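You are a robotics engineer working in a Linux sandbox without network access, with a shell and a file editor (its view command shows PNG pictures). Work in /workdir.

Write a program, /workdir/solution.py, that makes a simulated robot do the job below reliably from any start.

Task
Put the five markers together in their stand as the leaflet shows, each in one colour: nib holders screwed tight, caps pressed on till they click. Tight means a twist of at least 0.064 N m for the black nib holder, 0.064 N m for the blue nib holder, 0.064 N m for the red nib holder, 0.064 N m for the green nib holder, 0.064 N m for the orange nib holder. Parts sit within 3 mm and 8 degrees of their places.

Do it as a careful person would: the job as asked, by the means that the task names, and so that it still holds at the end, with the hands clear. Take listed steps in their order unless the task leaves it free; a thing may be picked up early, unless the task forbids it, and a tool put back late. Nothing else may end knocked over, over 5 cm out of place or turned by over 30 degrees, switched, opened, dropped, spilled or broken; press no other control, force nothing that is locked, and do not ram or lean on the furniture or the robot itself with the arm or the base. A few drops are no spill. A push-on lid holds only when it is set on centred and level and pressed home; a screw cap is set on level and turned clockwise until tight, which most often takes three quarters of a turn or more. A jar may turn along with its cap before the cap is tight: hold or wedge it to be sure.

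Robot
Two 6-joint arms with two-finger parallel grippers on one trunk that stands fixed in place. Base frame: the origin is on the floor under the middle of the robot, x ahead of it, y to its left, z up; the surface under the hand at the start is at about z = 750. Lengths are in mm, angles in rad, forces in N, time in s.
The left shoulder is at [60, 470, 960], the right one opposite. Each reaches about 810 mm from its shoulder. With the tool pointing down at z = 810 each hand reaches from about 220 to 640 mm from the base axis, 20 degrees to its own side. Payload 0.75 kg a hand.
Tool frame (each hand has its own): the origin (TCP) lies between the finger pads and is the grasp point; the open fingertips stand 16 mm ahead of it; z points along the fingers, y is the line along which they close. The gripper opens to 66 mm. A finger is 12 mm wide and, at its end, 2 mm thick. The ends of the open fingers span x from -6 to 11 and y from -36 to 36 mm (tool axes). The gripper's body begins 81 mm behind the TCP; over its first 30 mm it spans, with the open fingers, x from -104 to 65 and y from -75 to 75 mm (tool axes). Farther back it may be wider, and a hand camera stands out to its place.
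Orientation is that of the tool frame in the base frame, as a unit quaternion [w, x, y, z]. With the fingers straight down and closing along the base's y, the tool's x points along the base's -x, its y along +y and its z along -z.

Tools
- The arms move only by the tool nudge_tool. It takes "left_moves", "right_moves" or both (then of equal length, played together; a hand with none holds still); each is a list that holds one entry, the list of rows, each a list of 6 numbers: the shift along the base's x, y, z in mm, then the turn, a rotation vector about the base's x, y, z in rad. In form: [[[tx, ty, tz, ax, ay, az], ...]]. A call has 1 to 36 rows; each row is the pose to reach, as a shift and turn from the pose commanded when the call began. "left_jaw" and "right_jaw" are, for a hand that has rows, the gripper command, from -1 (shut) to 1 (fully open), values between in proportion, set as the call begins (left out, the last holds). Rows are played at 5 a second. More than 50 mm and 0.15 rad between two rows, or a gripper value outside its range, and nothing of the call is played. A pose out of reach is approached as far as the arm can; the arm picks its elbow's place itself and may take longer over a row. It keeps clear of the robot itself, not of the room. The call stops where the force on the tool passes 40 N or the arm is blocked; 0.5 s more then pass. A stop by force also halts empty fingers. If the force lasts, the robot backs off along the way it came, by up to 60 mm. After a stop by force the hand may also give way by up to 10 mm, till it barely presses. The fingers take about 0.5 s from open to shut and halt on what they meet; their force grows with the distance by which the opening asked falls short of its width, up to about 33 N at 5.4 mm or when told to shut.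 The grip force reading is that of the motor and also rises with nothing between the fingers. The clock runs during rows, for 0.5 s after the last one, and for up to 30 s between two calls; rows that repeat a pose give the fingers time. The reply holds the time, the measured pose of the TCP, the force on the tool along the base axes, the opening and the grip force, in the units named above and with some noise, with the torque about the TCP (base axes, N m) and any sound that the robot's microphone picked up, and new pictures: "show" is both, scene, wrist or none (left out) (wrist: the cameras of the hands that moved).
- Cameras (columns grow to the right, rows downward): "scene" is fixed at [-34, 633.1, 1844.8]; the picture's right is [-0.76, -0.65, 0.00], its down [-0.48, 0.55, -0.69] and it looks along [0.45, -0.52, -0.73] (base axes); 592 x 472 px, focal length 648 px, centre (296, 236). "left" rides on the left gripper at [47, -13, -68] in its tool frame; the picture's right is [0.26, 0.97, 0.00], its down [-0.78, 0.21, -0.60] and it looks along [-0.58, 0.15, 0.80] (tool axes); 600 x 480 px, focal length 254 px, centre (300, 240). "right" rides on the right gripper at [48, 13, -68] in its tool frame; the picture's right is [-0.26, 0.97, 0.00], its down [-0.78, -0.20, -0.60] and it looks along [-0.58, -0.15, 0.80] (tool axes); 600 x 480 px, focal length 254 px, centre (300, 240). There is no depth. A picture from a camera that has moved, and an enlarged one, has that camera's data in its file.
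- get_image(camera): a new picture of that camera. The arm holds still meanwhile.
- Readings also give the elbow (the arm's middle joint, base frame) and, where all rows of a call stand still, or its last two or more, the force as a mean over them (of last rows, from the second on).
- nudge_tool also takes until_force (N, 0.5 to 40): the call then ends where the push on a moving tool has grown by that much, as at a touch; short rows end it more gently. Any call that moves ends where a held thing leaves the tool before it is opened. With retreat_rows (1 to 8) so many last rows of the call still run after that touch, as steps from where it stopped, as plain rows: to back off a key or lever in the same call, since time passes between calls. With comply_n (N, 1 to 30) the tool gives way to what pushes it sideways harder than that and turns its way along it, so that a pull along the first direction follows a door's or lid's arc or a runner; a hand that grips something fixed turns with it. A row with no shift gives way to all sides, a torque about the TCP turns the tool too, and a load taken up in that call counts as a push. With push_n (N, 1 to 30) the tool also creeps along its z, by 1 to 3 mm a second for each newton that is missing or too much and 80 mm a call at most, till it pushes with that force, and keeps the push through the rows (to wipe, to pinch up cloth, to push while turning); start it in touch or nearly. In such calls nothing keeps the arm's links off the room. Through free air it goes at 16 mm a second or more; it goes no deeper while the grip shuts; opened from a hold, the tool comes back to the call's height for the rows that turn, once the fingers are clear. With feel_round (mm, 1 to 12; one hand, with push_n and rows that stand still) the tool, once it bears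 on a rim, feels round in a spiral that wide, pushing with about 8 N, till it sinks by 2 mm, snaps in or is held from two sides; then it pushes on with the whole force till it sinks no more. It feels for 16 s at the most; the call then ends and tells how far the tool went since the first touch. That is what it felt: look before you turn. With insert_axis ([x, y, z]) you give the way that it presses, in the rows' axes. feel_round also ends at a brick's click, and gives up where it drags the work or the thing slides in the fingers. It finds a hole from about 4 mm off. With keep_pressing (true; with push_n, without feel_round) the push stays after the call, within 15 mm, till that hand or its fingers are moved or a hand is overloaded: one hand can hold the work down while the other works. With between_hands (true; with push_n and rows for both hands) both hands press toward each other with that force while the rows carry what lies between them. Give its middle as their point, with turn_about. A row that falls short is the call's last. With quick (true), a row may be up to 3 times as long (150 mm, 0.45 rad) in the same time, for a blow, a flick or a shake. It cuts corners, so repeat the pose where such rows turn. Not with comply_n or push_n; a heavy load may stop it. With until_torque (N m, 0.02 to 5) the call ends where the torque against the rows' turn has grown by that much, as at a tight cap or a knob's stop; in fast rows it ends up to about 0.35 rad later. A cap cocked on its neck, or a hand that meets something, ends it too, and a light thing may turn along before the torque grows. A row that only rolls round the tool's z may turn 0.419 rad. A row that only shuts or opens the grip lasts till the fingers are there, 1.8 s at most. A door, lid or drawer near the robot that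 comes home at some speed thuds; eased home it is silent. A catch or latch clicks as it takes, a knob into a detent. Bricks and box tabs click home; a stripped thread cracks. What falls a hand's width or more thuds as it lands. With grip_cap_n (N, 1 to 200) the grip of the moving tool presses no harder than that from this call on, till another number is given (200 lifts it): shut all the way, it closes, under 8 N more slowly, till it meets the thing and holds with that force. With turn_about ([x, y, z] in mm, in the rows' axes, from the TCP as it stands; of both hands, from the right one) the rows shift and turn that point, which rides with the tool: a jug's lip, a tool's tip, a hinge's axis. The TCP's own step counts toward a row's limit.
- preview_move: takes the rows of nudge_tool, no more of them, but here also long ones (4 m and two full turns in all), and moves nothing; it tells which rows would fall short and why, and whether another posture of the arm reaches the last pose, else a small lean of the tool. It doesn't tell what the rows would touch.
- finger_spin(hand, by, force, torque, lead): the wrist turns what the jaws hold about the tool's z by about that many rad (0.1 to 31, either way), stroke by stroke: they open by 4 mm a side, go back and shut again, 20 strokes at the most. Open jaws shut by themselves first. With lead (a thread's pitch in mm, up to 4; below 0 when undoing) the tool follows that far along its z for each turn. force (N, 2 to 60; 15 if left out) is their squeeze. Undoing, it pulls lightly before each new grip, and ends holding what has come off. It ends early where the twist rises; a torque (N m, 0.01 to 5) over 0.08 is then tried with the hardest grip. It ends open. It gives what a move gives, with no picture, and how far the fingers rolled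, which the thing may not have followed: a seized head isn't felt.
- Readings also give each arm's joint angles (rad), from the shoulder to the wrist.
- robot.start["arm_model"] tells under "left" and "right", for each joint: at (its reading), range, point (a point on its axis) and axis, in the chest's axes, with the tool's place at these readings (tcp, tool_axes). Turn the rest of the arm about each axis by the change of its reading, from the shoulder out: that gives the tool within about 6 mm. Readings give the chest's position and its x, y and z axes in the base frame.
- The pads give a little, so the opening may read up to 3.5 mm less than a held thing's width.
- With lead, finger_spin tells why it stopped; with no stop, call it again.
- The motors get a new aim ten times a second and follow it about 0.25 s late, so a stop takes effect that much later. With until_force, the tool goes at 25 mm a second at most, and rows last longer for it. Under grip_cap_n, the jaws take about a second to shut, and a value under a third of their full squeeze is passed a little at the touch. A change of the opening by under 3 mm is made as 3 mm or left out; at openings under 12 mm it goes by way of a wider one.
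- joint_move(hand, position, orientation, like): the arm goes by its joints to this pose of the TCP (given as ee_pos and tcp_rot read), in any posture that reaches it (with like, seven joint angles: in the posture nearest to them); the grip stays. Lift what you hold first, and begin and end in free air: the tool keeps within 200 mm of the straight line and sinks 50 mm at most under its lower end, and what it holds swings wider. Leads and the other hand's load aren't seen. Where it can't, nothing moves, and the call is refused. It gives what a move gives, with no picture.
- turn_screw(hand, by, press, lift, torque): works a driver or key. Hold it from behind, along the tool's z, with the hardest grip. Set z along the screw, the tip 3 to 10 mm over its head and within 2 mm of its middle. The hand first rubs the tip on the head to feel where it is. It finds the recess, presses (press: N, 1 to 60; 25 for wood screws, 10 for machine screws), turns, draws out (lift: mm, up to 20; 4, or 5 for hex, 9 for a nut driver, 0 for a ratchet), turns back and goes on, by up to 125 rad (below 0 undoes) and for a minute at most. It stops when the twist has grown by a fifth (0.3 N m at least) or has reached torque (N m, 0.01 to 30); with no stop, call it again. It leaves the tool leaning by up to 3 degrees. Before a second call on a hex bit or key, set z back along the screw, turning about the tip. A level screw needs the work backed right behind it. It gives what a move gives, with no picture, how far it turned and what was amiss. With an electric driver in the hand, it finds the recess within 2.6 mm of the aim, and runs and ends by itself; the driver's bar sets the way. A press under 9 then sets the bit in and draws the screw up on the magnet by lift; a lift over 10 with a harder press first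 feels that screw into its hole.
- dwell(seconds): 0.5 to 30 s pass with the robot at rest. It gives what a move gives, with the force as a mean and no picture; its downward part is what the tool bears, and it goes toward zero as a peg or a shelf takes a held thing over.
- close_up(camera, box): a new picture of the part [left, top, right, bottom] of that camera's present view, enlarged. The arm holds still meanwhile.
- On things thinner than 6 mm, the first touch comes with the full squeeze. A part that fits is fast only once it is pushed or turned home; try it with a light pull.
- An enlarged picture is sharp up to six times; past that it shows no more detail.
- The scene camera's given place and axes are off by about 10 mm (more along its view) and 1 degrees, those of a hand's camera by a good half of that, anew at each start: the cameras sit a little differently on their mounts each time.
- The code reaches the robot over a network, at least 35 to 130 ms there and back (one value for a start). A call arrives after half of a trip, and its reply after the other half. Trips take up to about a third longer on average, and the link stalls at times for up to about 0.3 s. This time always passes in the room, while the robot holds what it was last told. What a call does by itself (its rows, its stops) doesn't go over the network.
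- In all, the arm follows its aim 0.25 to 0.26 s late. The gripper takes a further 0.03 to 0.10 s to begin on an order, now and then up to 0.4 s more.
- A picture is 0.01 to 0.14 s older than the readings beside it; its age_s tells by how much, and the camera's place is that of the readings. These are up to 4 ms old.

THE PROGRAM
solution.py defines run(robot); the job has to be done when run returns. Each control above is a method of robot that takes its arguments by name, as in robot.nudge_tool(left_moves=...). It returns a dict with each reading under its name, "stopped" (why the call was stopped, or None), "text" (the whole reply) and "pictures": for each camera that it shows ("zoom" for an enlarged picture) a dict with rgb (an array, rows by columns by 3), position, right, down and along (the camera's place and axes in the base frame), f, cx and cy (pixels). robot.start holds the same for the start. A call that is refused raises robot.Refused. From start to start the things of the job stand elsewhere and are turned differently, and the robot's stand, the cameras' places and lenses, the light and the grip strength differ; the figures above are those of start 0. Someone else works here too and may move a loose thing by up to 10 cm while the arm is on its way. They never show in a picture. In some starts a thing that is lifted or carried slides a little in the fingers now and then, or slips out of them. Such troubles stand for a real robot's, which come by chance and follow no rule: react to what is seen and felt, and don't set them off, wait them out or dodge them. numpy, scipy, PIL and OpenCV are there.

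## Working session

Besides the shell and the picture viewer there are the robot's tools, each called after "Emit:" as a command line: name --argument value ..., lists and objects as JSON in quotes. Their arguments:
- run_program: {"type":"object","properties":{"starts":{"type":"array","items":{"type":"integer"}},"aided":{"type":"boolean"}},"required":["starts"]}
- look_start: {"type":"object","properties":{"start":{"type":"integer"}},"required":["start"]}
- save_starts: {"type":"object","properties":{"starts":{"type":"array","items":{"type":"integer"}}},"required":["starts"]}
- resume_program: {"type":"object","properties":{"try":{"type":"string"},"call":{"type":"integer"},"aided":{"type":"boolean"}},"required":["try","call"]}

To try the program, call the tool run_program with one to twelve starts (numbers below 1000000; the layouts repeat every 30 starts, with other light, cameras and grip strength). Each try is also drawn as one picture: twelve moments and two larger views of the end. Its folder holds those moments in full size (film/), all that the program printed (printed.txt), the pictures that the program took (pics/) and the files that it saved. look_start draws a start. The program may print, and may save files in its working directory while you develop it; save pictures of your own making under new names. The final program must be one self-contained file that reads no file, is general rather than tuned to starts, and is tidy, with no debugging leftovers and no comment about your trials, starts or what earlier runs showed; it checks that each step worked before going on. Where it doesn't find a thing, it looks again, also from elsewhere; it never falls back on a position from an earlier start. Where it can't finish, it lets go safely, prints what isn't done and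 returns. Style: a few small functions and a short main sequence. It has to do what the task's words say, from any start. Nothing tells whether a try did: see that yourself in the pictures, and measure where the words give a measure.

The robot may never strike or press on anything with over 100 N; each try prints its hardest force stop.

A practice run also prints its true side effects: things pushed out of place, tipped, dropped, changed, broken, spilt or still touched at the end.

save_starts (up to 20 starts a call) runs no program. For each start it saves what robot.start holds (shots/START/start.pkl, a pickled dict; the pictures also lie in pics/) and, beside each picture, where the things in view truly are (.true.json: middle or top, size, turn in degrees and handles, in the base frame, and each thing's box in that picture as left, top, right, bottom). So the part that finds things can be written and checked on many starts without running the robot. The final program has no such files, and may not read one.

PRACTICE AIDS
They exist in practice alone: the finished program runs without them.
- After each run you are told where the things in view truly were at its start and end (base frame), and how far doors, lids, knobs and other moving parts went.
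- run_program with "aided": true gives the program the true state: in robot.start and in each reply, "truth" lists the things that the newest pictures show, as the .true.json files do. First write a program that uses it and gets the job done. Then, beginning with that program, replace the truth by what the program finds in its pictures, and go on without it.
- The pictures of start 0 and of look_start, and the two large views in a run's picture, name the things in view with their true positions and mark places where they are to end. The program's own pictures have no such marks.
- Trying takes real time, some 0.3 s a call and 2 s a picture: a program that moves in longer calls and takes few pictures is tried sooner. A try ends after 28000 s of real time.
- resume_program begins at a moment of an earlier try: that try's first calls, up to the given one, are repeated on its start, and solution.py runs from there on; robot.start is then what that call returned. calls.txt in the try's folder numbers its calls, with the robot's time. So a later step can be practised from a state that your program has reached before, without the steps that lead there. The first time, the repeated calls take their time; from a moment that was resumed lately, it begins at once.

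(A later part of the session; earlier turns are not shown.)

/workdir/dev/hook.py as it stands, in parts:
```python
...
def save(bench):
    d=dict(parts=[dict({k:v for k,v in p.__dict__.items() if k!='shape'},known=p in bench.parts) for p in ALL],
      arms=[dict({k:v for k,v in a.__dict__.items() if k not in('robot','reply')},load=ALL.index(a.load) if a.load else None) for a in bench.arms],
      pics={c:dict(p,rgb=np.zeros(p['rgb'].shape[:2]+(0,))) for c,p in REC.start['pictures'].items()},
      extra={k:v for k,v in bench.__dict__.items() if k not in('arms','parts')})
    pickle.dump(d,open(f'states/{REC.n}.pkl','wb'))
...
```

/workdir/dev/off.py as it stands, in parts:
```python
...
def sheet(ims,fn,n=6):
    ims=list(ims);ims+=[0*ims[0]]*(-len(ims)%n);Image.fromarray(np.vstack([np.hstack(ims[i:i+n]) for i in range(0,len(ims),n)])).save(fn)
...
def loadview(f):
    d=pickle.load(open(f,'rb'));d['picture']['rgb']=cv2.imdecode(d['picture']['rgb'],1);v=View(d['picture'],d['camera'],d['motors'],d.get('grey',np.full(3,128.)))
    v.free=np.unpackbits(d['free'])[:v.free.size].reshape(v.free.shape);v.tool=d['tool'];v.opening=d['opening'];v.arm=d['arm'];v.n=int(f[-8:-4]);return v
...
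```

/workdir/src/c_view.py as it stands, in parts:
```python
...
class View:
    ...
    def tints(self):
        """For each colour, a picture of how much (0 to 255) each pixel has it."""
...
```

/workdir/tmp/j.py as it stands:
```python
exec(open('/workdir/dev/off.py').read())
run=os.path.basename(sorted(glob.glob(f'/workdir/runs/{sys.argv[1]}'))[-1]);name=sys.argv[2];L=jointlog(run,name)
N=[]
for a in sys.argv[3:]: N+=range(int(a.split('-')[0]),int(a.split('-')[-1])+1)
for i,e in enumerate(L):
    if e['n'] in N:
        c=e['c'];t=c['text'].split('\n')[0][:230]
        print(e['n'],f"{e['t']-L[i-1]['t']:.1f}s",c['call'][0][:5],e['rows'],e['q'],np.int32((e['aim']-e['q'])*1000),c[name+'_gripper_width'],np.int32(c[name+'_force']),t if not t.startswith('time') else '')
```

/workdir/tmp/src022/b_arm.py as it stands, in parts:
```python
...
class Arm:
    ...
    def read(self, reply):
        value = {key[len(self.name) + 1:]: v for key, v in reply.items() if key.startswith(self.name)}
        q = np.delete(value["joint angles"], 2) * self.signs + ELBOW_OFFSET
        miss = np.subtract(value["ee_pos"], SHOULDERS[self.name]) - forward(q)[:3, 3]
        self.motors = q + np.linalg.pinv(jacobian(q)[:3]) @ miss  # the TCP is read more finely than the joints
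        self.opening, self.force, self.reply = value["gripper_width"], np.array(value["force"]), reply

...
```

Emit:
run_program --starts '[1,3,4,6,8,9,10,12,14]'

```text
start 1: the program ran to its end; ended at 2716 s after 1481 calls; force stops 0; side effects: none; picture: runs/024_start1/film.png
truly, at the start (base frame, mm): black barrel middle [689.0, 261.0, 794.0], turned 74.0 degrees; black ink cartridge middle [563.0, 169.0, 800.0], turned -88.0 degrees; blue barrel middle [612.0, 251.0, 799.0], turned -88.0 degrees; blue ink cartridge middle [407.0, 163.0, 800.0], turned -88.0 degrees; red barrel middle [404.0, 243.0, 799.0], turned -88.0 degrees; red ink cartridge middle [615.0, 171.0, 800.0], turned -88.0 degrees; green barrel middle [456.0, 245.0, 799.0], turned -88.0 degrees; green ink cartridge middle [511.0, 167.0, 800.0], turned -88.0 degrees; orange barrel middle [394.0, 31.0, 794.0], turned -179.0 degrees; orange ink cartridge middle [459.0, 165.0, 800.0], turned -88.0 degrees; black nib holder middle [613.0, -327.0, 785.0], turned -14.0 degrees; black marker cap middle [614.0, -440.0, 777.0], turned -90.0 degrees; blue nib holder middle [622.0, -388.0, 785.0], turned 148.0 degrees; blue marker cap middle [397.0, -378.0, 777.0], turned -130.0 degrees; red nib holder middle [692.0, -401.0, 777.0], turned 42.0 degrees; red marker cap middle [680.0, -478.0, 769.0], turned 98.0 degrees
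truly, at the end (base frame, mm): black barrel middle [515.0, 16.0, 804.0], turned 0.0 degrees; black ink cartridge middle [515.0, 16.0, 815.0], turned -74.0 degrees; blue barrel middle [515.0, -42.0, 804.0], turned -90.0 degrees; red barrel middle [515.0, -100.0, 804.0], turned 90.0 degrees; green barrel middle [515.0, -158.0, 804.0], turned -90.0 degrees; green ink cartridge middle [515.0, -159.0, 815.0], turned 150.0 degrees; orange barrel middle [515.0, -216.0, 804.0], turned -90.0 degrees; orange ink cartridge middle [515.0, -216.0, 815.0], turned -103.0 degrees; black nib holder middle [515.0, 16.0, 868.0], turned -53.0 degrees; black marker cap middle [515.0, 16.0, 884.0], turned -100.0 degrees; blue nib holder middle [515.0, -42.0, 868.0], turned 175.0 degrees; blue marker cap middle [515.0, -42.0, 884.0], turned -14.0 degrees; red nib holder middle [515.0, -100.0, 868.0], turned 98.0 degrees; red marker cap middle [515.0, -100.0, 884.0], turned 77.0 degrees; green nib holder middle [515.0, -158.0, 868.0], turned -22.0 degrees; green marker cap middle [515.0, -158.0, 884.0], turned 67.0 degrees
All five markers are assembled.

start 3: the program ran to its end; ended at 3043 s after 1724 calls; force stops 0; side effects: none; picture: runs/024_start3/film.png
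truly, at the start (base frame, mm): black barrel middle [434.0, 167.0, 794.0], turned -113.0 degrees; black ink cartridge middle [612.0, 260.0, 800.0], turned -90.0 degrees; blue barrel middle [664.0, 340.0, 799.0], turned -90.0 degrees; blue ink cartridge middle [456.0, 260.0, 800.0], turned -90.0 degrees; red barrel middle [456.0, 340.0, 799.0], turned -90.0 degrees; red ink cartridge middle [664.0, 260.0, 800.0], turned -90.0 degrees; green barrel middle [508.0, 340.0, 799.0], turned -90.0 degrees; green ink cartridge middle [560.0, 260.0, 800.0], turned -90.0 degrees; orange barrel middle [527.0, 417.0, 794.0], turned -19.0 degrees; orange ink cartridge middle [508.0, 260.0, 800.0], turned -90.0 degrees; black nib holder middle [650.0, -163.0, 761.0], turned -2.0 degrees; black marker cap middle [664.0, -340.0, 777.0], turned -90.0 degrees; blue nib holder middle [472.0, -399.0, 777.0], turned -23.0 degrees; blue marker cap middle [454.0, -39.0, 769.0], turned -87.0 degrees; red nib holder middle [672.0, -54.0, 777.0], turned 88.0 degrees; red marker cap middle [547.0, -410.0, 769.0], turned -112.0 degrees
truly, at the end (base frame, mm): black barrel middle [565.0, 116.0, 804.0], turned 180.0 degrees; black ink cartridge middle [565.0, 115.0, 815.0], turned -79.0 degrees; blue barrel middle [565.0, 58.0, 804.0], turned -90.0 degrees; blue ink cartridge middle [564.0, 58.0, 815.0], turned -168.0 degrees; red barrel middle [565.0, 0.0, 804.0], turned 0.0 degrees; red ink cartridge middle [565.0, 0.0, 815.0], turned -56.0 degrees; green barrel middle [565.0, -58.0, 804.0], turned 90.0 degrees; green ink cartridge middle [565.0, -58.0, 815.0], turned -38.0 degrees; orange barrel middle [565.0, -116.0, 804.0], turned 90.0 degrees; orange ink cartridge middle [565.0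, -116.0, 815.0], turned 170.0 degrees; black nib holder middle [565.0, 116.0, 868.0], turned -175.0 degrees; black marker cap middle [565.0, 116.0, 884.0], turned 73.0 degrees; blue nib holder middle [565.0, 58.0, 868.0], turned 72.0 degrees; blue marker cap middle [565.0, 58.0, 884.0], turned -54.0 degrees; red nib holder middle [565.0, 0.0, 868.0], turned 89.0 degrees; red marker cap middle [565.0, 0.0, 884.0], turned -127.0 degrees
All five markers are assembled.

start 4: the program ran to its end; ended at 2705 s after 1520 calls; force stops 0; side effects: none; picture: runs/024_start4/film.png
truly, at the start (base frame, mm): black barrel middle [411.0, 381.0, 794.0], turned -113.0 degrees; black ink cartridge middle [562.0, 210.0, 800.0], turned -90.0 degrees; blue barrel middle [614.0, 290.0, 799.0], turned -90.0 degrees; blue ink cartridge middle [406.0, 210.0, 800.0], turned -90.0 degrees; red barrel middle [406.0, 290.0, 799.0], turned -90.0 degrees; red ink cartridge middle [614.0, 210.0, 800.0], turned -90.0 degrees; green barrel middle [458.0, 290.0, 799.0], turned -90.0 degrees; green ink cartridge middle [510.0, 210.0, 800.0], turned -90.0 degrees; orange barrel middle [717.0, 213.0, 794.0], turned 106.0 degrees; orange ink cartridge middle [458.0, 210.0, 800.0], turned -90.0 degrees; black nib holder middle [685.0, -323.0, 777.0], turned 53.0 degrees; black marker cap middle [614.0, -390.0, 777.0], turned -90.0 degrees; blue nib holder middle [402.0, -20.0, 777.0], turned 118.0 degrees; blue marker cap middle [443.0, -453.0, 769.0], turned -143.0 degrees; red nib holder middle [512.0, -244.0, 777.0], turned -2.0 degrees; red marker cap middle [632.0, -163.0, 769.0], turned 1.0 degrees
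truly, at the end (base frame, mm): black ink cartridge middle [515.0, 65.0, 815.0], turned -87.0 degrees; blue barrel middle [515.0, 8.0, 804.0], turned -90.0 degrees; blue ink cartridge middle [515.0, 8.0, 815.0], turned -178.0 degrees; red barrel middle [515.0, -50.0, 804.0], turned 0.0 degrees; red ink cartridge middle [515.0, -50.0, 815.0], turned -56.0 degrees; green barrel middle [515.0, -108.0, 804.0], turned 90.0 degrees; green ink cartridge middle [515.0, -109.0, 815.0], turned -18.0 degrees; orange barrel middle [515.0, -166.0, 804.0], turned -90.0 degrees; orange ink cartridge middle [514.0, -166.0, 815.0], turned -147.0 degrees; black marker cap middle [515.0, 66.0, 884.0], turned -23.0 degrees; blue nib holder middle [515.0, 8.0, 868.0], turned 78.0 degrees; blue marker cap middle [515.0, 8.0, 884.0], turned -162.0 degrees; red marker cap middle [515.0, -50.0, 884.0], turned -69.0 degrees; green marker cap middle [515.0, -108.0, 884.0], turned -17.0 degrees; orange nib holder middle [515.0, -166.0, 868.0], turned 150.0 degrees; orange marker cap middle [515.0, -166.0, 884.0], turned -52.0 degrees
All five markers are assembled.

start 6: the program ran to its end; ended at 2623 s after 1477 calls; force stops 0; side effects: none; picture: runs/024_start6/film.png
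truly, at the start (base frame, mm): black barrel middle [394.0, -18.0, 794.0], turned -105.0 degrees; black ink cartridge middle [562.0, 160.0, 800.0], turned -90.0 degrees; blue barrel middle [614.0, 240.0, 799.0], turned -90.0 degrees; blue ink cartridge middle [406.0, 160.0, 800.0], turned -90.0 degrees; red barrel middle [406.0, 240.0, 799.0], turned -90.0 degrees; red ink cartridge middle [614.0, 160.0, 800.0], turned -90.0 degrees; green barrel middle [458.0, 240.0, 799.0], turned -90.0 degrees; green ink cartridge middle [510.0, 160.0, 800.0], turned -90.0 degrees; orange barrel middle [477.0, 309.0, 794.0], turned 115.0 degrees; orange ink cartridge middle [458.0, 160.0, 800.0], turned -90.0 degrees; black nib holder middle [740.0, -492.0, 777.0], turned 153.0 degrees; black marker cap middle [614.0, -440.0, 777.0], turned -90.0 degrees; blue nib holder middle [626.0, -202.0, 777.0], turned -99.0 degrees; blue marker cap middle [518.0, -502.0, 769.0], turned -31.0 degrees; red nib holder middle [406.0, -197.0, 777.0], turned -169.0 degrees; red marker cap middle [564.0, -462.0, 777.0], turned -20.0 degrees
truly, at the end (base frame, mm): black barrel middle [515.0, 16.0, 804.0], turned 180.0 degrees; black ink cartridge middle [514.0, 16.0, 815.0], turned -56.0 degrees; blue barrel middle [515.0, -42.0, 804.0], turned -90.0 degrees; red barrel middle [515.0, -100.0, 804.0], turned 90.0 degrees; red ink cartridge middle [515.0, -101.0, 815.0], turned -35.0 degrees; green barrel middle [515.0, -158.0, 804.0], turned -90.0 degrees; green ink cartridge middle [515.0, -158.0, 815.0], turned -124.0 degrees; orange barrel middle [515.0, -216.0, 804.0], turned 90.0 degrees; blue nib holder middle [515.0, -42.0, 868.0], turned -90.0 degrees; red nib holder middle [515.0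, -100.0, 868.0], turned -73.0 degrees; red marker cap middle [515.0, -100.0, 884.0], turned 26.0 degrees; green nib holder middle [515.0, -158.0, 868.0], turned -83.0 degrees; green marker cap middle [515.0, -158.0, 884.0], turned 85.0 degrees; orange nib holder middle [515.0, -216.0, 868.0], turned 74.0 degrees; orange marker cap middle [515.0, -216.0, 884.0], turned -50.0 degrees; peg board middle [510.0, -400.0, 759.0], turned -90.0 degrees
All five markers are assembled.

start 8: the program ran to its end; ended at 2388 s after 1197 calls; force stops 0; side effects: none; picture: runs/024_start8/film.png
truly, at the start (base frame, mm): black barrel middle [387.0, 25.0, 794.0], turned 164.0 degrees; black ink cartridge middle [562.0, 260.0, 800.0], turned -90.0 degrees; blue barrel middle [614.0, 340.0, 799.0], turned -90.0 degrees; blue ink cartridge middle [406.0, 260.0, 800.0], turned -90.0 degrees; red barrel middle [406.0, 340.0, 799.0], turned -90.0 degrees; red ink cartridge middle [614.0, 260.0, 800.0], turned -90.0 degrees; green barrel middle [458.0, 340.0, 799.0], turned -90.0 degrees; green ink cartridge middle [510.0, 260.0, 800.0], turned -90.0 degrees; orange barrel middle [640.0, 428.0, 794.0], turned 52.0 degrees; orange ink cartridge middle [458.0, 260.0, 800.0], turned -90.0 degrees; black nib holder middle [411.0, -45.0, 777.0], turned 62.0 degrees; black marker cap middle [614.0, -340.0, 777.0], turned -90.0 degrees; blue nib holder middle [502.0, -399.0, 777.0], turned 38.0 degrees; blue marker cap middle [404.0, -141.0, 769.0], turned 178.0 degrees; red nib holder middle [631.0, -147.0, 761.0], turned 27.0 degrees; red marker cap middle [404.0, -198.0, 769.0], turned 10.0 degrees
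truly, at the end (base frame, mm): black barrel middle [515.0, 116.0, 804.0], turned 90.0 degrees; black ink cartridge middle [561.0, 227.0, 800.0], turned -98.0 degrees; blue barrel middle [515.0, 58.0, 804.0], turned -90.0 degrees; red barrel middle [515.0, 0.0, 804.0], turned 180.0 degrees; red ink cartridge middle [515.0, -1.0, 815.0], turned -168.0 degrees; green barrel middle [515.0, -58.0, 804.0], turned -179.0 degrees; green ink cartridge middle [509.0, 234.0, 800.0], turned -98.0 degrees; orange barrel middle [515.0, -116.0, 804.0], turned 0.0 degrees; orange ink cartridge middle [457.0, 246.0, 800.0], turned -98.0 degrees; black nib holder middle [411.0, -45.0, 777.0], turned 62.0 degrees; black marker cap middle [614.0, -340.0, 777.0], turned -90.0 degrees; blue nib holder middle [502.0, -399.0, 777.0], turned 38.0 degrees; blue marker cap middle [404.0, -141.0, 769.0], turned 178.0 degrees; red nib holder middle [631.0, -147.0, 761.0], turned 27.0 degrees; red marker cap middle [404.0, -198.0, 769.0], turned 10.0 degrees; green nib holder middle [613.0, -101.0, 777.0], turned -163.0 degrees

start 9: the program ran to its end; ended at 2697 s after 1483 calls; force stops 0; side effects: none; picture: runs/024_start9/film.png
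truly, at the start (base frame, mm): black barrel middle [612.0, 116.0, 794.0], turned 165.0 degrees; black ink cartridge middle [562.0, 260.0, 800.0], turned -90.0 degrees; blue barrel middle [614.0, 340.0, 799.0], turned -90.0 degrees; blue ink cartridge middle [406.0, 260.0, 800.0], turned -90.0 degrees; red barrel middle [406.0, 340.0, 799.0], turned -90.0 degrees; red ink cartridge middle [614.0, 260.0, 800.0], turned -90.0 degrees; green barrel middle [458.0, 340.0, 799.0], turned -90.0 degrees; green ink cartridge middle [510.0, 260.0, 800.0], turned -90.0 degrees; orange barrel middle [438.0, 193.0, 794.0], turned -41.0 degrees; orange ink cartridge middle [458.0, 260.0, 800.0], turned -90.0 degrees; black nib holder middle [404.0, -96.0, 777.0], turned 97.0 degrees; black marker cap middle [614.0, -340.0, 777.0], turned -90.0 degrees; blue nib holder middle [579.0, -400.0, 777.0], turned 98.0 degrees; blue marker cap middle [603.0, -240.0, 777.0], turned -157.0 degrees; red nib holder middle [517.0, -359.0, 785.0], turned -47.0 degrees; red marker cap middle [624.0, -147.0, 769.0], turned -94.0 degrees
truly, at the end (base frame, mm): black barrel middle [515.0, 116.0, 804.0], turned 89.0 degrees; black ink cartridge middle [515.0, 116.0, 815.0], turned -102.0 degrees; blue barrel middle [514.0, 58.0, 804.0], turned -91.0 degrees; blue ink cartridge middle [514.0, 58.0, 815.0], turned -170.0 degrees; red barrel middle [514.0, 0.0, 804.0], turned 180.0 degrees; red ink cartridge middle [513.0, 0.0, 815.0], turned -82.0 degrees; green barrel middle [513.0, -58.0, 804.0], turned 180.0 degrees; green ink cartridge middle [513.0, -59.0, 815.0], turned -35.0 degrees; orange barrel middle [513.0, -116.0, 804.0], turned 180.0 degrees; orange ink cartridge middle [513.0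, -116.0, 815.0], turned -102.0 degrees; black nib holder middle [515.0, 116.0, 868.0], turned 58.0 degrees; black marker cap middle [515.0, 116.0, 884.0], turned -13.0 degrees; blue marker cap middle [514.0, 58.0, 884.0], turned -82.0 degrees; red marker cap middle [514.0, 0.0, 884.0], turned -90.0 degrees; green nib holder middle [513.0, -58.0, 868.0], turned 140.0 degrees; green marker cap middle [513.0, -58.0, 884.0], turned 42.0 degrees
All five markers are assembled.

start 10: the program ran to its end; ended at 2674 s after 1474 calls; force stops 0; side effects: none; picture: runs/024_start10/film.png
truly, at the start (base frame, mm): black barrel middle [386.0, 130.0, 794.0], turned 40.0 degrees; black ink cartridge middle [562.0, 210.0, 800.0], turned -90.0 degrees; blue barrel middle [614.0, 290.0, 799.0], turned -90.0 degrees; blue ink cartridge middle [406.0, 210.0, 800.0], turned -90.0 degrees; red barrel middle [406.0, 290.0, 799.0], turned -90.0 degrees; red ink cartridge middle [614.0, 210.0, 800.0], turned -90.0 degrees; green barrel middle [458.0, 290.0, 799.0], turned -90.0 degrees; green ink cartridge middle [510.0, 210.0, 800.0], turned -90.0 degrees; orange barrel middle [640.0, 101.0, 794.0], turned -127.0 degrees; orange ink cartridge middle [458.0, 210.0, 800.0], turned -90.0 degrees; black nib holder middle [692.0, -334.0, 777.0], turned -81.0 degrees; black marker cap middle [614.0, -390.0, 777.0], turned -90.0 degrees; blue nib holder middle [682.0, -461.0, 777.0], turned 23.0 degrees; blue marker cap middle [424.0, -157.0, 769.0], turned 60.0 degrees; red nib holder middle [569.0, -325.0, 785.0], turned -122.0 degrees; red marker cap middle [607.0, -451.0, 760.0], turned -11.0 degrees
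truly, at the end (base frame, mm): black barrel middle [515.0, 66.0, 804.0], turned -90.0 degrees; black ink cartridge middle [514.0, 66.0, 815.0], turned -90.0 degrees; blue barrel middle [515.0, 8.0, 804.0], turned -90.0 degrees; red barrel middle [515.0, -50.0, 804.0], turned -90.0 degrees; red ink cartridge middle [515.0, -51.0, 815.0], turned -55.0 degrees; green barrel middle [515.0, -108.0, 804.0], turned -90.0 degrees; green ink cartridge middle [515.0, -108.0, 815.0], turned -34.0 degrees; orange barrel middle [515.0, -166.0, 804.0], turned 180.0 degrees; orange ink cartridge middle [515.0, -166.0, 815.0], turned 78.0 degrees; black nib holder middle [515.0, 66.0, 868.0], turned -26.0 degrees; black marker cap middle [515.0, 66.0, 884.0], turned -20.0 degrees; blue nib holder middle [515.0, 8.0, 868.0], turned -4.0 degrees; blue marker cap middle [515.0, 8.0, 884.0], turned 140.0 degrees; red nib holder middle [515.0, -50.0, 868.0], turned -16.0 degrees; red marker cap middle [515.0, -50.0, 884.0], turned 64.0 degrees; green nib holder middle [515.0, -108.0, 868.0], turned 70.0 degrees
All five markers are assembled.

start 12: the program ran to its end; ended at 2888 s after 1553 calls; force stops 0; side effects: none; picture: runs/024_start12/film.png
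truly, at the start (base frame, mm): black barrel middle [506.0, 468.0, 794.0], turned -4.0 degrees; black ink cartridge middle [562.0, 310.0, 800.0], turned -90.0 degrees; blue barrel middle [614.0, 390.0, 799.0], turned -90.0 degrees; blue ink cartridge middle [406.0, 310.0, 800.0], turned -90.0 degrees; red barrel middle [406.0, 390.0, 799.0], turned -90.0 degrees; red ink cartridge middle [614.0, 310.0, 800.0], turned -90.0 degrees; green barrel middle [458.0, 390.0, 799.0], turned -90.0 degrees; green ink cartridge middle [510.0, 310.0, 800.0], turned -90.0 degrees; orange barrel middle [728.0, 314.0, 794.0], turned 50.0 degrees; orange ink cartridge middle [458.0, 310.0, 800.0], turned -90.0 degrees; black nib holder middle [401.0, 38.0, 777.0], turned -124.0 degrees; black marker cap middle [614.0, -290.0, 777.0], turned -90.0 degrees; blue nib holder middle [607.0, -230.0, 785.0], turned 16.0 degrees; blue marker cap middle [555.0, -146.0, 769.0], turned 129.0 degrees; red nib holder middle [600.0, -54.0, 777.0], turned -89.0 degrees; red marker cap middle [552.0, -316.0, 777.0], turned 158.0 degrees
truly, at the end (base frame, mm): black barrel middle [515.0, 166.0, 804.0], turned 0.0 degrees; black ink cartridge middle [514.0, 166.0, 815.0], turned -100.0 degrees; blue barrel middle [515.0, 108.0, 804.0], turned 180.0 degrees; blue ink cartridge middle [514.0, 108.0, 815.0], turned 147.0 degrees; red barrel middle [515.0, 50.0, 804.0], turned 0.0 degrees; red ink cartridge middle [514.0, 50.0, 815.0], turned -56.0 degrees; green barrel middle [515.0, -8.0, 804.0], turned 0.0 degrees; green ink cartridge middle [515.0, -8.0, 815.0], turned -32.0 degrees; orange barrel middle [515.0, -66.0, 804.0], turned -90.0 degrees; orange ink cartridge middle [515.0, -66.0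, 815.0], turned -9.0 degrees; black nib holder middle [515.0, 166.0, 868.0], turned -102.0 degrees; blue nib holder middle [515.0, 108.0, 868.0], turned 162.0 degrees; blue marker cap middle [515.0, 108.0, 884.0], turned -148.0 degrees; red nib holder middle [515.0, 50.0, 868.0], turned 1.0 degrees; green nib holder middle [515.0, -8.0, 868.0], turned -97.0 degrees; orange nib holder middle [515.0, -66.0, 868.0], turned -3.0 degrees
All five markers are assembled.

start 14: the program ran to its end; ended at 2511 s after 1433 calls; force stops 0; side effects: none; picture: runs/024_start14/film.png
truly, at the start (base frame, mm): black barrel middle [689.0, 492.0, 794.0], turned 140.0 degrees; black ink cartridge middle [562.0, 360.0, 800.0], turned -90.0 degrees; blue barrel middle [614.0, 440.0, 799.0], turned -90.0 degrees; blue ink cartridge middle [406.0, 360.0, 800.0], turned -90.0 degrees; red barrel middle [406.0, 440.0, 799.0], turned -90.0 degrees; red ink cartridge middle [614.0, 360.0, 800.0], turned -90.0 degrees; green barrel middle [458.0, 440.0, 799.0], turned -90.0 degrees; green ink cartridge middle [510.0, 360.0, 800.0], turned -90.0 degrees; orange barrel middle [578.0, 517.0, 794.0], turned 101.0 degrees; orange ink cartridge middle [458.0, 360.0, 800.0], turned -90.0 degrees; black nib holder middle [382.0, -51.0, 777.0], turned 39.0 degrees; black marker cap middle [614.0, -240.0, 777.0], turned -90.0 degrees; blue nib holder middle [385.0, -308.0, 777.0], turned -165.0 degrees; blue marker cap middle [680.0, -178.0, 769.0], turned -29.0 degrees; red nib holder middle [623.0, -42.0, 777.0], turned 147.0 degrees; red marker cap middle [722.0, -227.0, 769.0], turned 92.0 degrees
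truly, at the end (base frame, mm): black barrel middle [515.0, 216.0, 804.0], turned -1.0 degrees; black ink cartridge middle [515.0, 216.0, 815.0], turned -125.0 degrees; blue barrel middle [515.0, 158.0, 804.0], turned 180.0 degrees; blue ink cartridge middle [515.0, 158.0, 815.0], turned 134.0 degrees; red barrel middle [515.0, 100.0, 804.0], turned -91.0 degrees; red ink cartridge middle [515.0, 100.0, 815.0], turned -82.0 degrees; green barrel middle [515.0, 42.0, 804.0], turned 1.0 degrees; green ink cartridge middle [515.0, 42.0, 815.0], turned 169.0 degrees; orange barrel middle [515.0, -16.0, 804.0], turned 180.0 degrees; orange ink cartridge middle [515.0, -16.0, 815.0], turned -165.0 degrees; blue marker cap middle [680.0, -178.0, 769.0], turned -29.0 degrees; red marker cap middle [722.0, -227.0, 769.0], turned 92.0 degrees; green nib holder middle [515.0, 42.0, 868.0], turned 114.0 degrees; green marker cap middle [427.0, -226.0, 777.0], turned -90.0 degrees; orange nib holder middle [600.0, -98.0, 777.0], turned -27.0 degrees; orange marker cap middle [611.0, -161.0, 777.0], turned -73.0 degrees
```

```bash
cd /workdir; ./sm 024; wc -l tmp/rand.txt; grep False tmp/rand.txt | cut -c1-200
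```

```text
#### 024_start1
[1481] == END t 2716 wall 3045 cpu 135
#### 024_start10
[1025] == black nib holder 
[1056] lower 5 [1.9 1.5 3.1] [0.1 -1.7 0.5] ! BLOCKED [10.4 11.3 10.2]
[1056] ! TROUBLE it did not go in
[1474] == END t 2674 wall 3003 cpu 126
#### 024_start12
[746] == blue nib holder 
[763] lower 9 [7. 3.4 4.2] [0.7 -2. -0.1] ! BLOCKED [-7. -3.6 14.3]
[764] ! TROUBLE the fingers did not get round it
[767] ! search blue nib holder
[788] ! found [94.8 -278.1 7.3]
[1553] == END t 2888 wall 3238 cpu 105
#### 024_start14
[1074] == orange nib holder 
[1092] lower 10 [3.9 2.5 2.3] [-0.2 -1.5 0.8] ! BLOCKED [-12.7 -8.9 13.5]
[1093] ! TROUBLE the fingers did not get round it
[1096] ! search orange nib holder
[1117] ! found [79.5 -212.1 -1.6]
[1135] lower 10 [4.9 4.1 2.7] [0.5 -1.3 0.4] ! BLOCKED [-13.1 -9.3 14. ]
[1136] ! TROUBLE the fingers did not get round it
[1139] ! search orange nib holder
[1160] ! found [80.1 -209.3 -1.6]
[1176] lower 9 [3.6 2.6 2.7] [0.4 -0.8 0.5] ! BLOCKED [-13.9 -10.2 12.9]
[1177] ! TROUBLE the fingers did not get round it
[1180] ! search orange nib holder
[1201] ! found [80.2 -208.2 -1.5]
[1217] lower 9 [5. 3.6 2.9] [0.4 -1.2 0.5] ! BLOCKED [-12.5 -10.4 12.8]
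[1218] ! TROUBLE the fingers did not get round it
[1221] ! search orange nib holder
[1242] ! found [81. -206.4 -1.3]
[1260] lower 10 [4.8 3.3 2.7] [0.4 -1.6 0.5] ! BLOCKED [-12.7 -9.7 12.5]
[1261] ! TROUBLE the fingers did not get round it
[1264] ! search orange nib holder
[1285] ! found [81.2 -205.5 -1.4]
[1302] lower 10 [4.9 4.4 2.5] [0.6 -1. 0.4] ! BLOCKED [-13.4 -9.3 14.1]
[1303] ! TROUBLE the fingers did not get round it
[1306] ! search orange nib holder
[1327] ! found [81.6 -203.1 -1.6]
[1344] lower 10 [5.5 4.2 2.6] [0.5 -1.4 0.5] ! BLOCKED [-14.1 -9.7 14. ]
[1345] ! TROUBLE the fingers did not get round it
[1348] ! search orange nib holder
[1369] ! found [82.8 -201. -1.5]
[1386] lower 9 [4.1 3.6 2.5] [0.2 -1.1 0.9] ! BLOCKED [-9.3 -8.2 11.7]
[1387] ! TROUBLE the fingers did not get round it
[1390] ! search orange nib holder
[1412] ! found [82.8 -199.8 -1.5]
[1429] lower 9 [3.6 2.3 2.4] [0.4 -1. 0.3] ! BLOCKED [-13.9 -10.3 12.6]
[1430] ! TROUBLE the fingers did not get round it
[1433] == END t 2511 wall 2713 cpu 124
#### 024_start3
[137] == red nib holder 
[167] ! aside False [-242.7 -240. 0. ]
[212] == blue barrel 
[234] ! slid True [-1.3 -0.1 -6.2 0.2 -0.5 0.3]
[1724] == END t 3043 wall 3390 cpu 112
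#### 024_start4
[1520] == END t 2705 wall 2962 cpu 98
#### 024_start6
[1477] == END t 2623 wall 2860 cpu 91
#### 024_start8
[153] ! missing [red cartridge]
[235] == green barrel 
[238] ! TROUBLE it is not where it was
[241] ! search green barrel
[262] ! found [-48.6 325.4 2.5]
[452] == red cartridge 
[452] ! search red cartridge
[456] ! stand [0. -0.1 0. 0. 0. -0.1]
[504] ! found [94.2 218.8 3.1]
[507] ! TROUBLE it is not where it was
[510] ! search red cartridge
[531] ! found [93. 220.2 3.1]
[534] ! TROUBLE it is not where it was
[537] ! search red cartridge
[590] ! found [95.2 220.7 3.1]
[593] ! TROUBLE it is not where it was
[596] ! search red cartridge
[670] ! found [94.3 220.2 3.2]
[673] ! TROUBLE it is not where it was
[676] ! search red cartridge
[834] ! found [93.8 220.9 3.1]
[837] ! TROUBLE it is not where it was
[840] ! search red cartridge
[862] ! found [95. 220.1 3.2]
[865] ! TROUBLE it is not where it was
[868] ! search red cartridge
[939] ! found [95. 220.8 3.2]
[942] ! TROUBLE it is not where it was
[945] ! search red cartridge
[1102] ! found [94. 220.5 3.3]
[1191] == green cartridge 
[1194] ! TROUBLE it is not where it was
[1197] == END t 2388 wall 2183 cpu 123
#### 024_start9
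[1483] == END t 2697 wall 2900 cpu 95
80 tmp/rand.txt
49 515 50 False FAIL red cap[146, -146]L; blu-cap[111, -97] rT 2.9>1.2R
```

```bash
cd /workdir && ./lg 024_start14 | sed -n '/== orange nib/,$p' | grep -E 'grasp' | head -9; ./lg 024_start12 | sed -n '/== blue nib/,$p' | grep -E 'grasp' | head -2;  python tmp/j.py 024_start14 right 1082-1092 | cut -c1-200; ./lg 024_start8 | sed -n '/== red cart/,$p' | head -14 | cut -c1-130; ./sv 024_start14 4 330 1077-1081 1111-1114; cp tmp/m.png tmp/a.png; ./sv 024_start8 4 330 501-507 1194;  python - <<'E'
from PIL import Image
import numpy as np
Image.fromarray(np.vstack([np.array(Image.open(f'/workdir/tmp/{x}.png')) for x in 'am'])).save('/workdir/tmp/m.png')
E
```

```text
[1074] grasp right tilt 35 at 17.0 q [0.6 1.2 0.9 -0.5 0.5 0.7] cost [1.1] [78.9 -211.1 0.8]
[1117] grasp right tilt 35 at 17.0 q [0.6 1.2 0.9 -0.5 0.5 0.7] cost [1.3] [79.5 -212.1 -1.6]
[1160] grasp right tilt 35 at 17.0 q [0.6 1.2 0.9 -0.5 0.5 0.7] cost [1.5] [80.1 -209.3 -1.6]
[1201] grasp right tilt 30 at 17.0 q [0.6 1.2 0.8 -0.3 0.7 0.6] cost [1.7] [80.2 -208.2 -1.5]
[1242] grasp right tilt 35 at 17.0 q [0.7 1.2 0.9 -0.5 0.5 0.7] cost [1.8] [81. -206.4 -1.3]
[1285] grasp right tilt 35 at 17.0 q [0.6 1.2 0.9 -0.4 0.5 0.5] cost [1.9] [81.2 -205.5 -1.4]
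[1327] grasp right tilt 35 at 17.0 q [0.6 1.2 0.9 -0.2 0.5 0.4] cost [2.2] [81.6 -203.1 -1.6]
[1369] grasp right tilt 40 at 17.0 q [0.6 1.2 1. -0.6 0.4 0.7] cost [2.5] [82.8 -201. -1.5]
[1412] grasp right tilt 35 at 17.0 q [0.6 1.2 0.9 -0.1 0.5 0.2] cost [2.5] [82.8 -199.8 -1.5]
[746] grasp right tilt 30 at 17.0 q [0.5 1. 1.1 -0.6 0.7 1.1] cost [0.9] [91.5 -280.2 7.7]
[788] grasp right tilt 15 at 17.0 q [0.4 1.1 0.8 -0.1 0.9 0.3] cost [1.2] [94.8 -278.1 7.3]
1082 1.3s nudge 3 [ 0.66  1.11  0.95 -0.47  0.57  0.74] [  0  22 -28  25   8 -26] 37.7 [-12 -10   4] 
1083 0.8s nudge 1 [ 0.66  1.12  0.94 -0.47  0.57  0.74] [  0  22 -28  23   7 -23] 37.7 [-13 -11   4] 
1084 0.8s nudge 1 [ 0.66  1.13  0.93 -0.47  0.57  0.75] [  0  22 -26  23   5 -24] 37.7 [-14 -12   3] 
1085 0.8s nudge 1 [ 0.66  1.14  0.93 -0.47  0.57  0.75] [ -1  22 -27  23   3 -26] 37.7 [-12 -10   3] 
1086 0.7s nudge 1 [ 0.66  1.15  0.92 -0.47  0.57  0.76] [ -1  21 -27  23   3 -25] 37.7 [-12 -10   4] 
1087 0.8s nudge 1 [ 0.66  1.15  0.92 -0.48  0.56  0.76] [ -1  26 -28  24   5 -29] 37.7 [-7 -5  4] 
1088 0.8s nudge 1 [ 0.66  1.15  0.92 -0.48  0.56  0.76] [ -1  30 -28  26   4 -26] 37.8 [-12 -10   8] 
1089 0.8s nudge 1 [ 0.66  1.16  0.92 -0.48  0.56  0.76] [ -1  31 -24  26   1 -22] 37.8 [-13 -10  10] 
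1090 0.8s nudge 1 [ 0.66  1.16  0.92 -0.49  0.55  0.77] [ -1  34 -23  28   4 -22] 37.9 [-9 -7 10] 
1091 0.7s nudge 1 [ 0.66  1.16  0.92 -0.5   0.55  0.77] [ -1  37 -24  31   4 -24] 37.9 [-11  -8  12] 
1092 0.8s nudge 1 [ 0.66  1.16  0.92 -0.5   0.55  0.77] [ -1  41 -24  33   4 -21] 37.9 [-12  -8  13] 
[452] == red cartridge t 880 wall 929 cpu 66
[452] ! search red cartridge
[456] spot 0.67
[456] ! stand [0. -0.1 0. 0. 0. -0.1]
[462] #102 height_over_place 0.73 like 0.81 [0.3 0.2 -0. 0.3 -0.3 -0.8] [-0.9 -0.8 1. ] [0.5 0.4 1.4]
[462] #103 height_over_place 0.32 like -0.01 [-0.2 0.2 -0.9 -0. 0.1 0. ]
[462] #104 height_over_place 0.21 like -0.00 [0. 0.1 1.9 0.4 0.2 0. ]
[462] #105 height_over_place 0.24 like 0.01 [-0.1 0. -1.6 -0.2 0.6 0. ]
[462] gap red cartridge None
[468] #106 height_over_place 0.71 like 0.80 [0.2 0. -0. -0.1 -0.1 -0.7] [0.1 -0.1 0.6] [-1.1 -0.4 1.5]
[468] #107 height_over_place 0.29 like 0.00 [-0.2 -0.1 -0.9 -0.1 -0.1 -0. ]
[468] #108 height_over_place 0.18 like 0.05 [-0.1 0. -0.8 -0.2 0.4 -0. ]
[468] #109 height_over_place 0.27 like -0.01 [0.3 -0.2 0.5 -0.5 0.6 -0. ]
[468] gap red cartridge None
```

View /workdir/tmp/m.png

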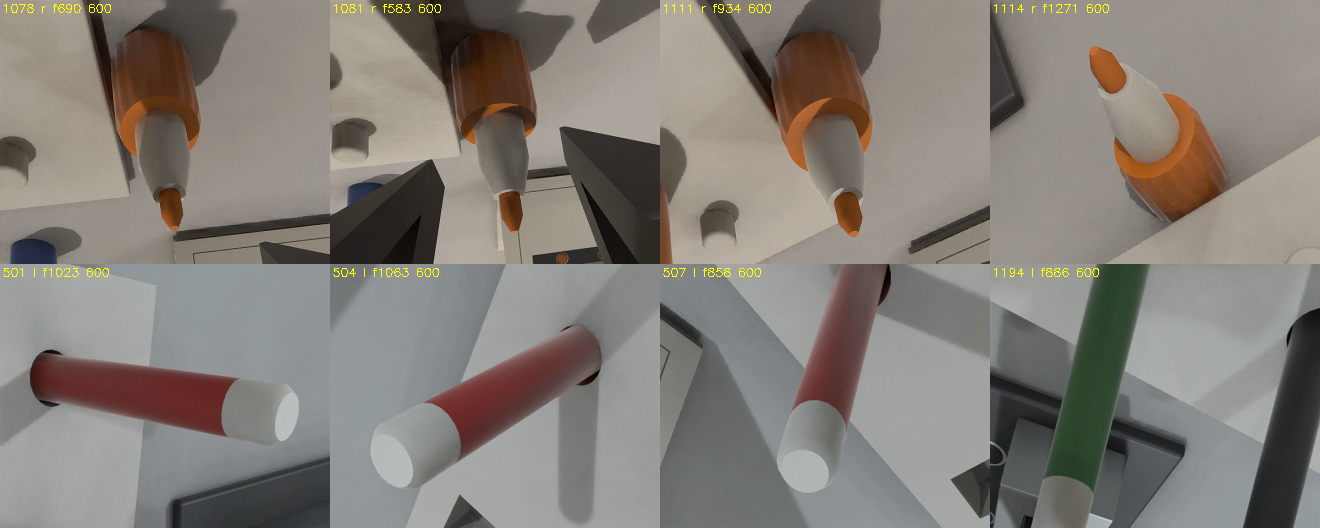

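```bash
cd /workdir && ./lg 024_start8 | grep -E '^\[(50[47]|53[14]|59[03]|1194|1[01][0-9][0-9])\].*sighting|cand red' | cut -c1-110 | head -50; cat > tmp/u10.py <<'E'
exec(open('/workdir/dev/off.py').read())
ims=[]
for n in (501,507,534):
    v=loadview(f'runs/024_start8/views/{n:04d}.pkl');h,s,val=cv2.split(cv2.cvtColor(np.float32(v.rgb/v.grey),cv2.COLOR_RGB2HSV))
    ims+=[v.rgb[::2,::2],np.dstack([v.tints['red']]*3)[::2,::2]]
v=loadview(f'runs/024_start8/views/0507.pkl');print(v.grey,v.rgb[150,255:390:8].tolist())
sheet(ims,'tmp/m.png',6)
E
python tmp/u10.py
```

```text
[133] cand red barrel 1s 0.67 [-110.5 340.2 4.3]
[133] cand red cartridge 3s 0.50 [103.4 264.1 -0.1]
[133] cand red nib holder 1s 0.69 [129. -172. 9.5] axis[-0.5 0.9 0. ]
[133] cand red cap 0s 0.77 [-111.5 -198.4 -1.9]
[133] cand red cartridge 3s 0.50 [103.4 264.1 -0.1]
[143] cand red nib holder 1s 0.69 [129. -172. 9.5] axis[-0.5 0.9 0. ]
[493] cand red cartridge 2s 0.51 [95. 219.4 2.6]
[504] #110 sighting 0.58 like 0.57 [-0.8 -0.6 0.6 0.5 -0.5 -0. ]
[504] #111 sighting 0.25 like 0.32 [-1.6 -0.5 1.9 -0.6 -0.4 0. ]
[507] #112 sighting 0.47 like 0.20 [0.6 0.4 -0.5 0.2 0.1 0. ]
[507] #113 sighting 0.48 like 0.20 [0.6 -0.5 -0.6 0.2 0.1 0. ]
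[522] cand red cartridge 1s 0.51 [94.8 219.1 3.6]
[531] #114 sighting 0.63 like 0.59 [-1.8 1.1 -0.5 1.1 1.4 0. ]
[531] #115 sighting 0.45 like 0.44 [0. -1.3 4.1 5.8 -0.5 0. ]
[534] #116 sighting 0.45 like 0.35 [0.5 1.1 -1.2 0.5 0.4 0. ]
[534] #117 sighting 0.45 like 0.35 [0.5 1.1 -1.2 0.5 0.4 0. ]
[549] cand red cartridge 1s 0.55 [93.8 219. 3.5]
[580] cand red cartridge 2s 0.53 [94.6 220.8 4. ]
[590] #120 sighting 0.64 like 0.56 [0.6 -0.2 -0.9 0.8 -0.2 -0. ]
[590] #121 sighting 0.24 like 0.34 [0.1 -0.4 1.6 0.6 -0.3 -0. ]
[593] #122 sighting 0.49 like 0.23 [-0.1 0.6 -0.2 0.5 0.1 0. ]
[593] #123 sighting 0.47 like 0.22 [-0.1 -0.4 -0.2 0.4 0.1 0. ]
[609] cand red cartridge 1s 0.56 [94.1 218.5 3.5]
[660] cand red cartridge 1s 0.53 [94.6 219.3 3.9]
[689] cand red cartridge 1s 0.55 [-109.6 -203.9 0.7] axis[-0.2 -1. 0.1]
[739] cand red cartridge 1s 0.64 [379.9 -57.7 16.7] axis[-0.9 0.3 -0.1]
[823] cand red cartridge 3s 0.52 [94.5 218.8 3.4]
[852] cand red cartridge 1s 0.55 [94.9 219.3 3.9]
[880] cand red cartridge 1s 0.58 [94.7 219.3 4. ]
[930] cand red cartridge 1s 0.58 [94.9 220.1 3.4]
[957] cand red cartridge 1s 0.58 [94.1 219.7 3.4]
[1008] cand red cartridge 1s 0.71 [309.5 -78.8 5.3] axis[0.8 -0.6 0. ]
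[1018] #166 sighting 0.05 like 0.00 [2.5 1.3 0.3 -0.1 -0.1 -1.3]
[1018] #167 sighting 0.04 like 0.00 [2.6 4.8 -2.8 1.4 2.2 4.1]
[1092] cand red cartridge 2s 0.55 [94.3 220.1 4.2]
[1102] #168 sighting 0.64 like 0.63 [-0.3 0.4 -0.9 1.1 1. 0. ]
[1102] #169 sighting 0.45 like 0.43 [1. -1.6 1.8 5.3 -0.4 0. ]
[1105] #170 sighting 0.54 like 0.29 [-0. 0.5 -0.8 0.3 0.2 0. ]
[1105] #171 sighting 0.46 like 0.27 [0.9 0.3 -0.6 0.3 0.2 0. ]
[1105] #172 sighting 0.58 like 0.32 [-0.3 0.4 0. 0.3 0.2 0. ]
[1108] #173 sighting 0.70 like 0.70 [-1.4 2.7 0.3 1.9 1. 0. ]
[1108] #174 sighting 0.53 like 0.58 [-0.8 0.5 0.3 1.2 0.5 0. ]
[1108] #175 sighting 0.76 like 0.70 [0.1 0.5 0.2 0.4 0.1 -0. ]
[1150] #182 sighting 0.03 like 0.00 [2.5 0.6 0.6 -0. 0.1 0. ]
[1150] #183 sighting 0.95 like 0.36 [0.6 -0.3 -0.3 0.1 0.1 -0. ]
[1150] #184 sighting 0.93 like 0.36 [0. 0. -0. 0. 0. -0.]
[1153] #185 sighting 0.93 like 0.51 [0.4 0.1 0.1 0.1 -0.1 -0. ]
[1153] #186 sighting 0.93 like 0.51 [0.4 0.1 0.1 0.1 -0.1 -0. ]
[1153] #187 sighting 0.97 like 0.59 [0.3 0. -0. 0.1 -0.1 -0. ]
[1194] #194 sighting 0.29 like 0.10 [-2.5 -1. 0.4 0. 0. 0. ]
[148. 154. 156.] [[142, 145, 143], [141, 144, 142], [141, 144, 142], [130, 102, 99], [105, 68, 65], [95, 53, 51], [87, 45, 43], [81, 39, 37], [73, 38, 35], [70, 39, 37], [72, 41, 40], [73, 43, 42], [72, 44, 43], [72, 49, 47], [85, 58, 54], [109, 91, 88], [139, 142, 140]]
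```

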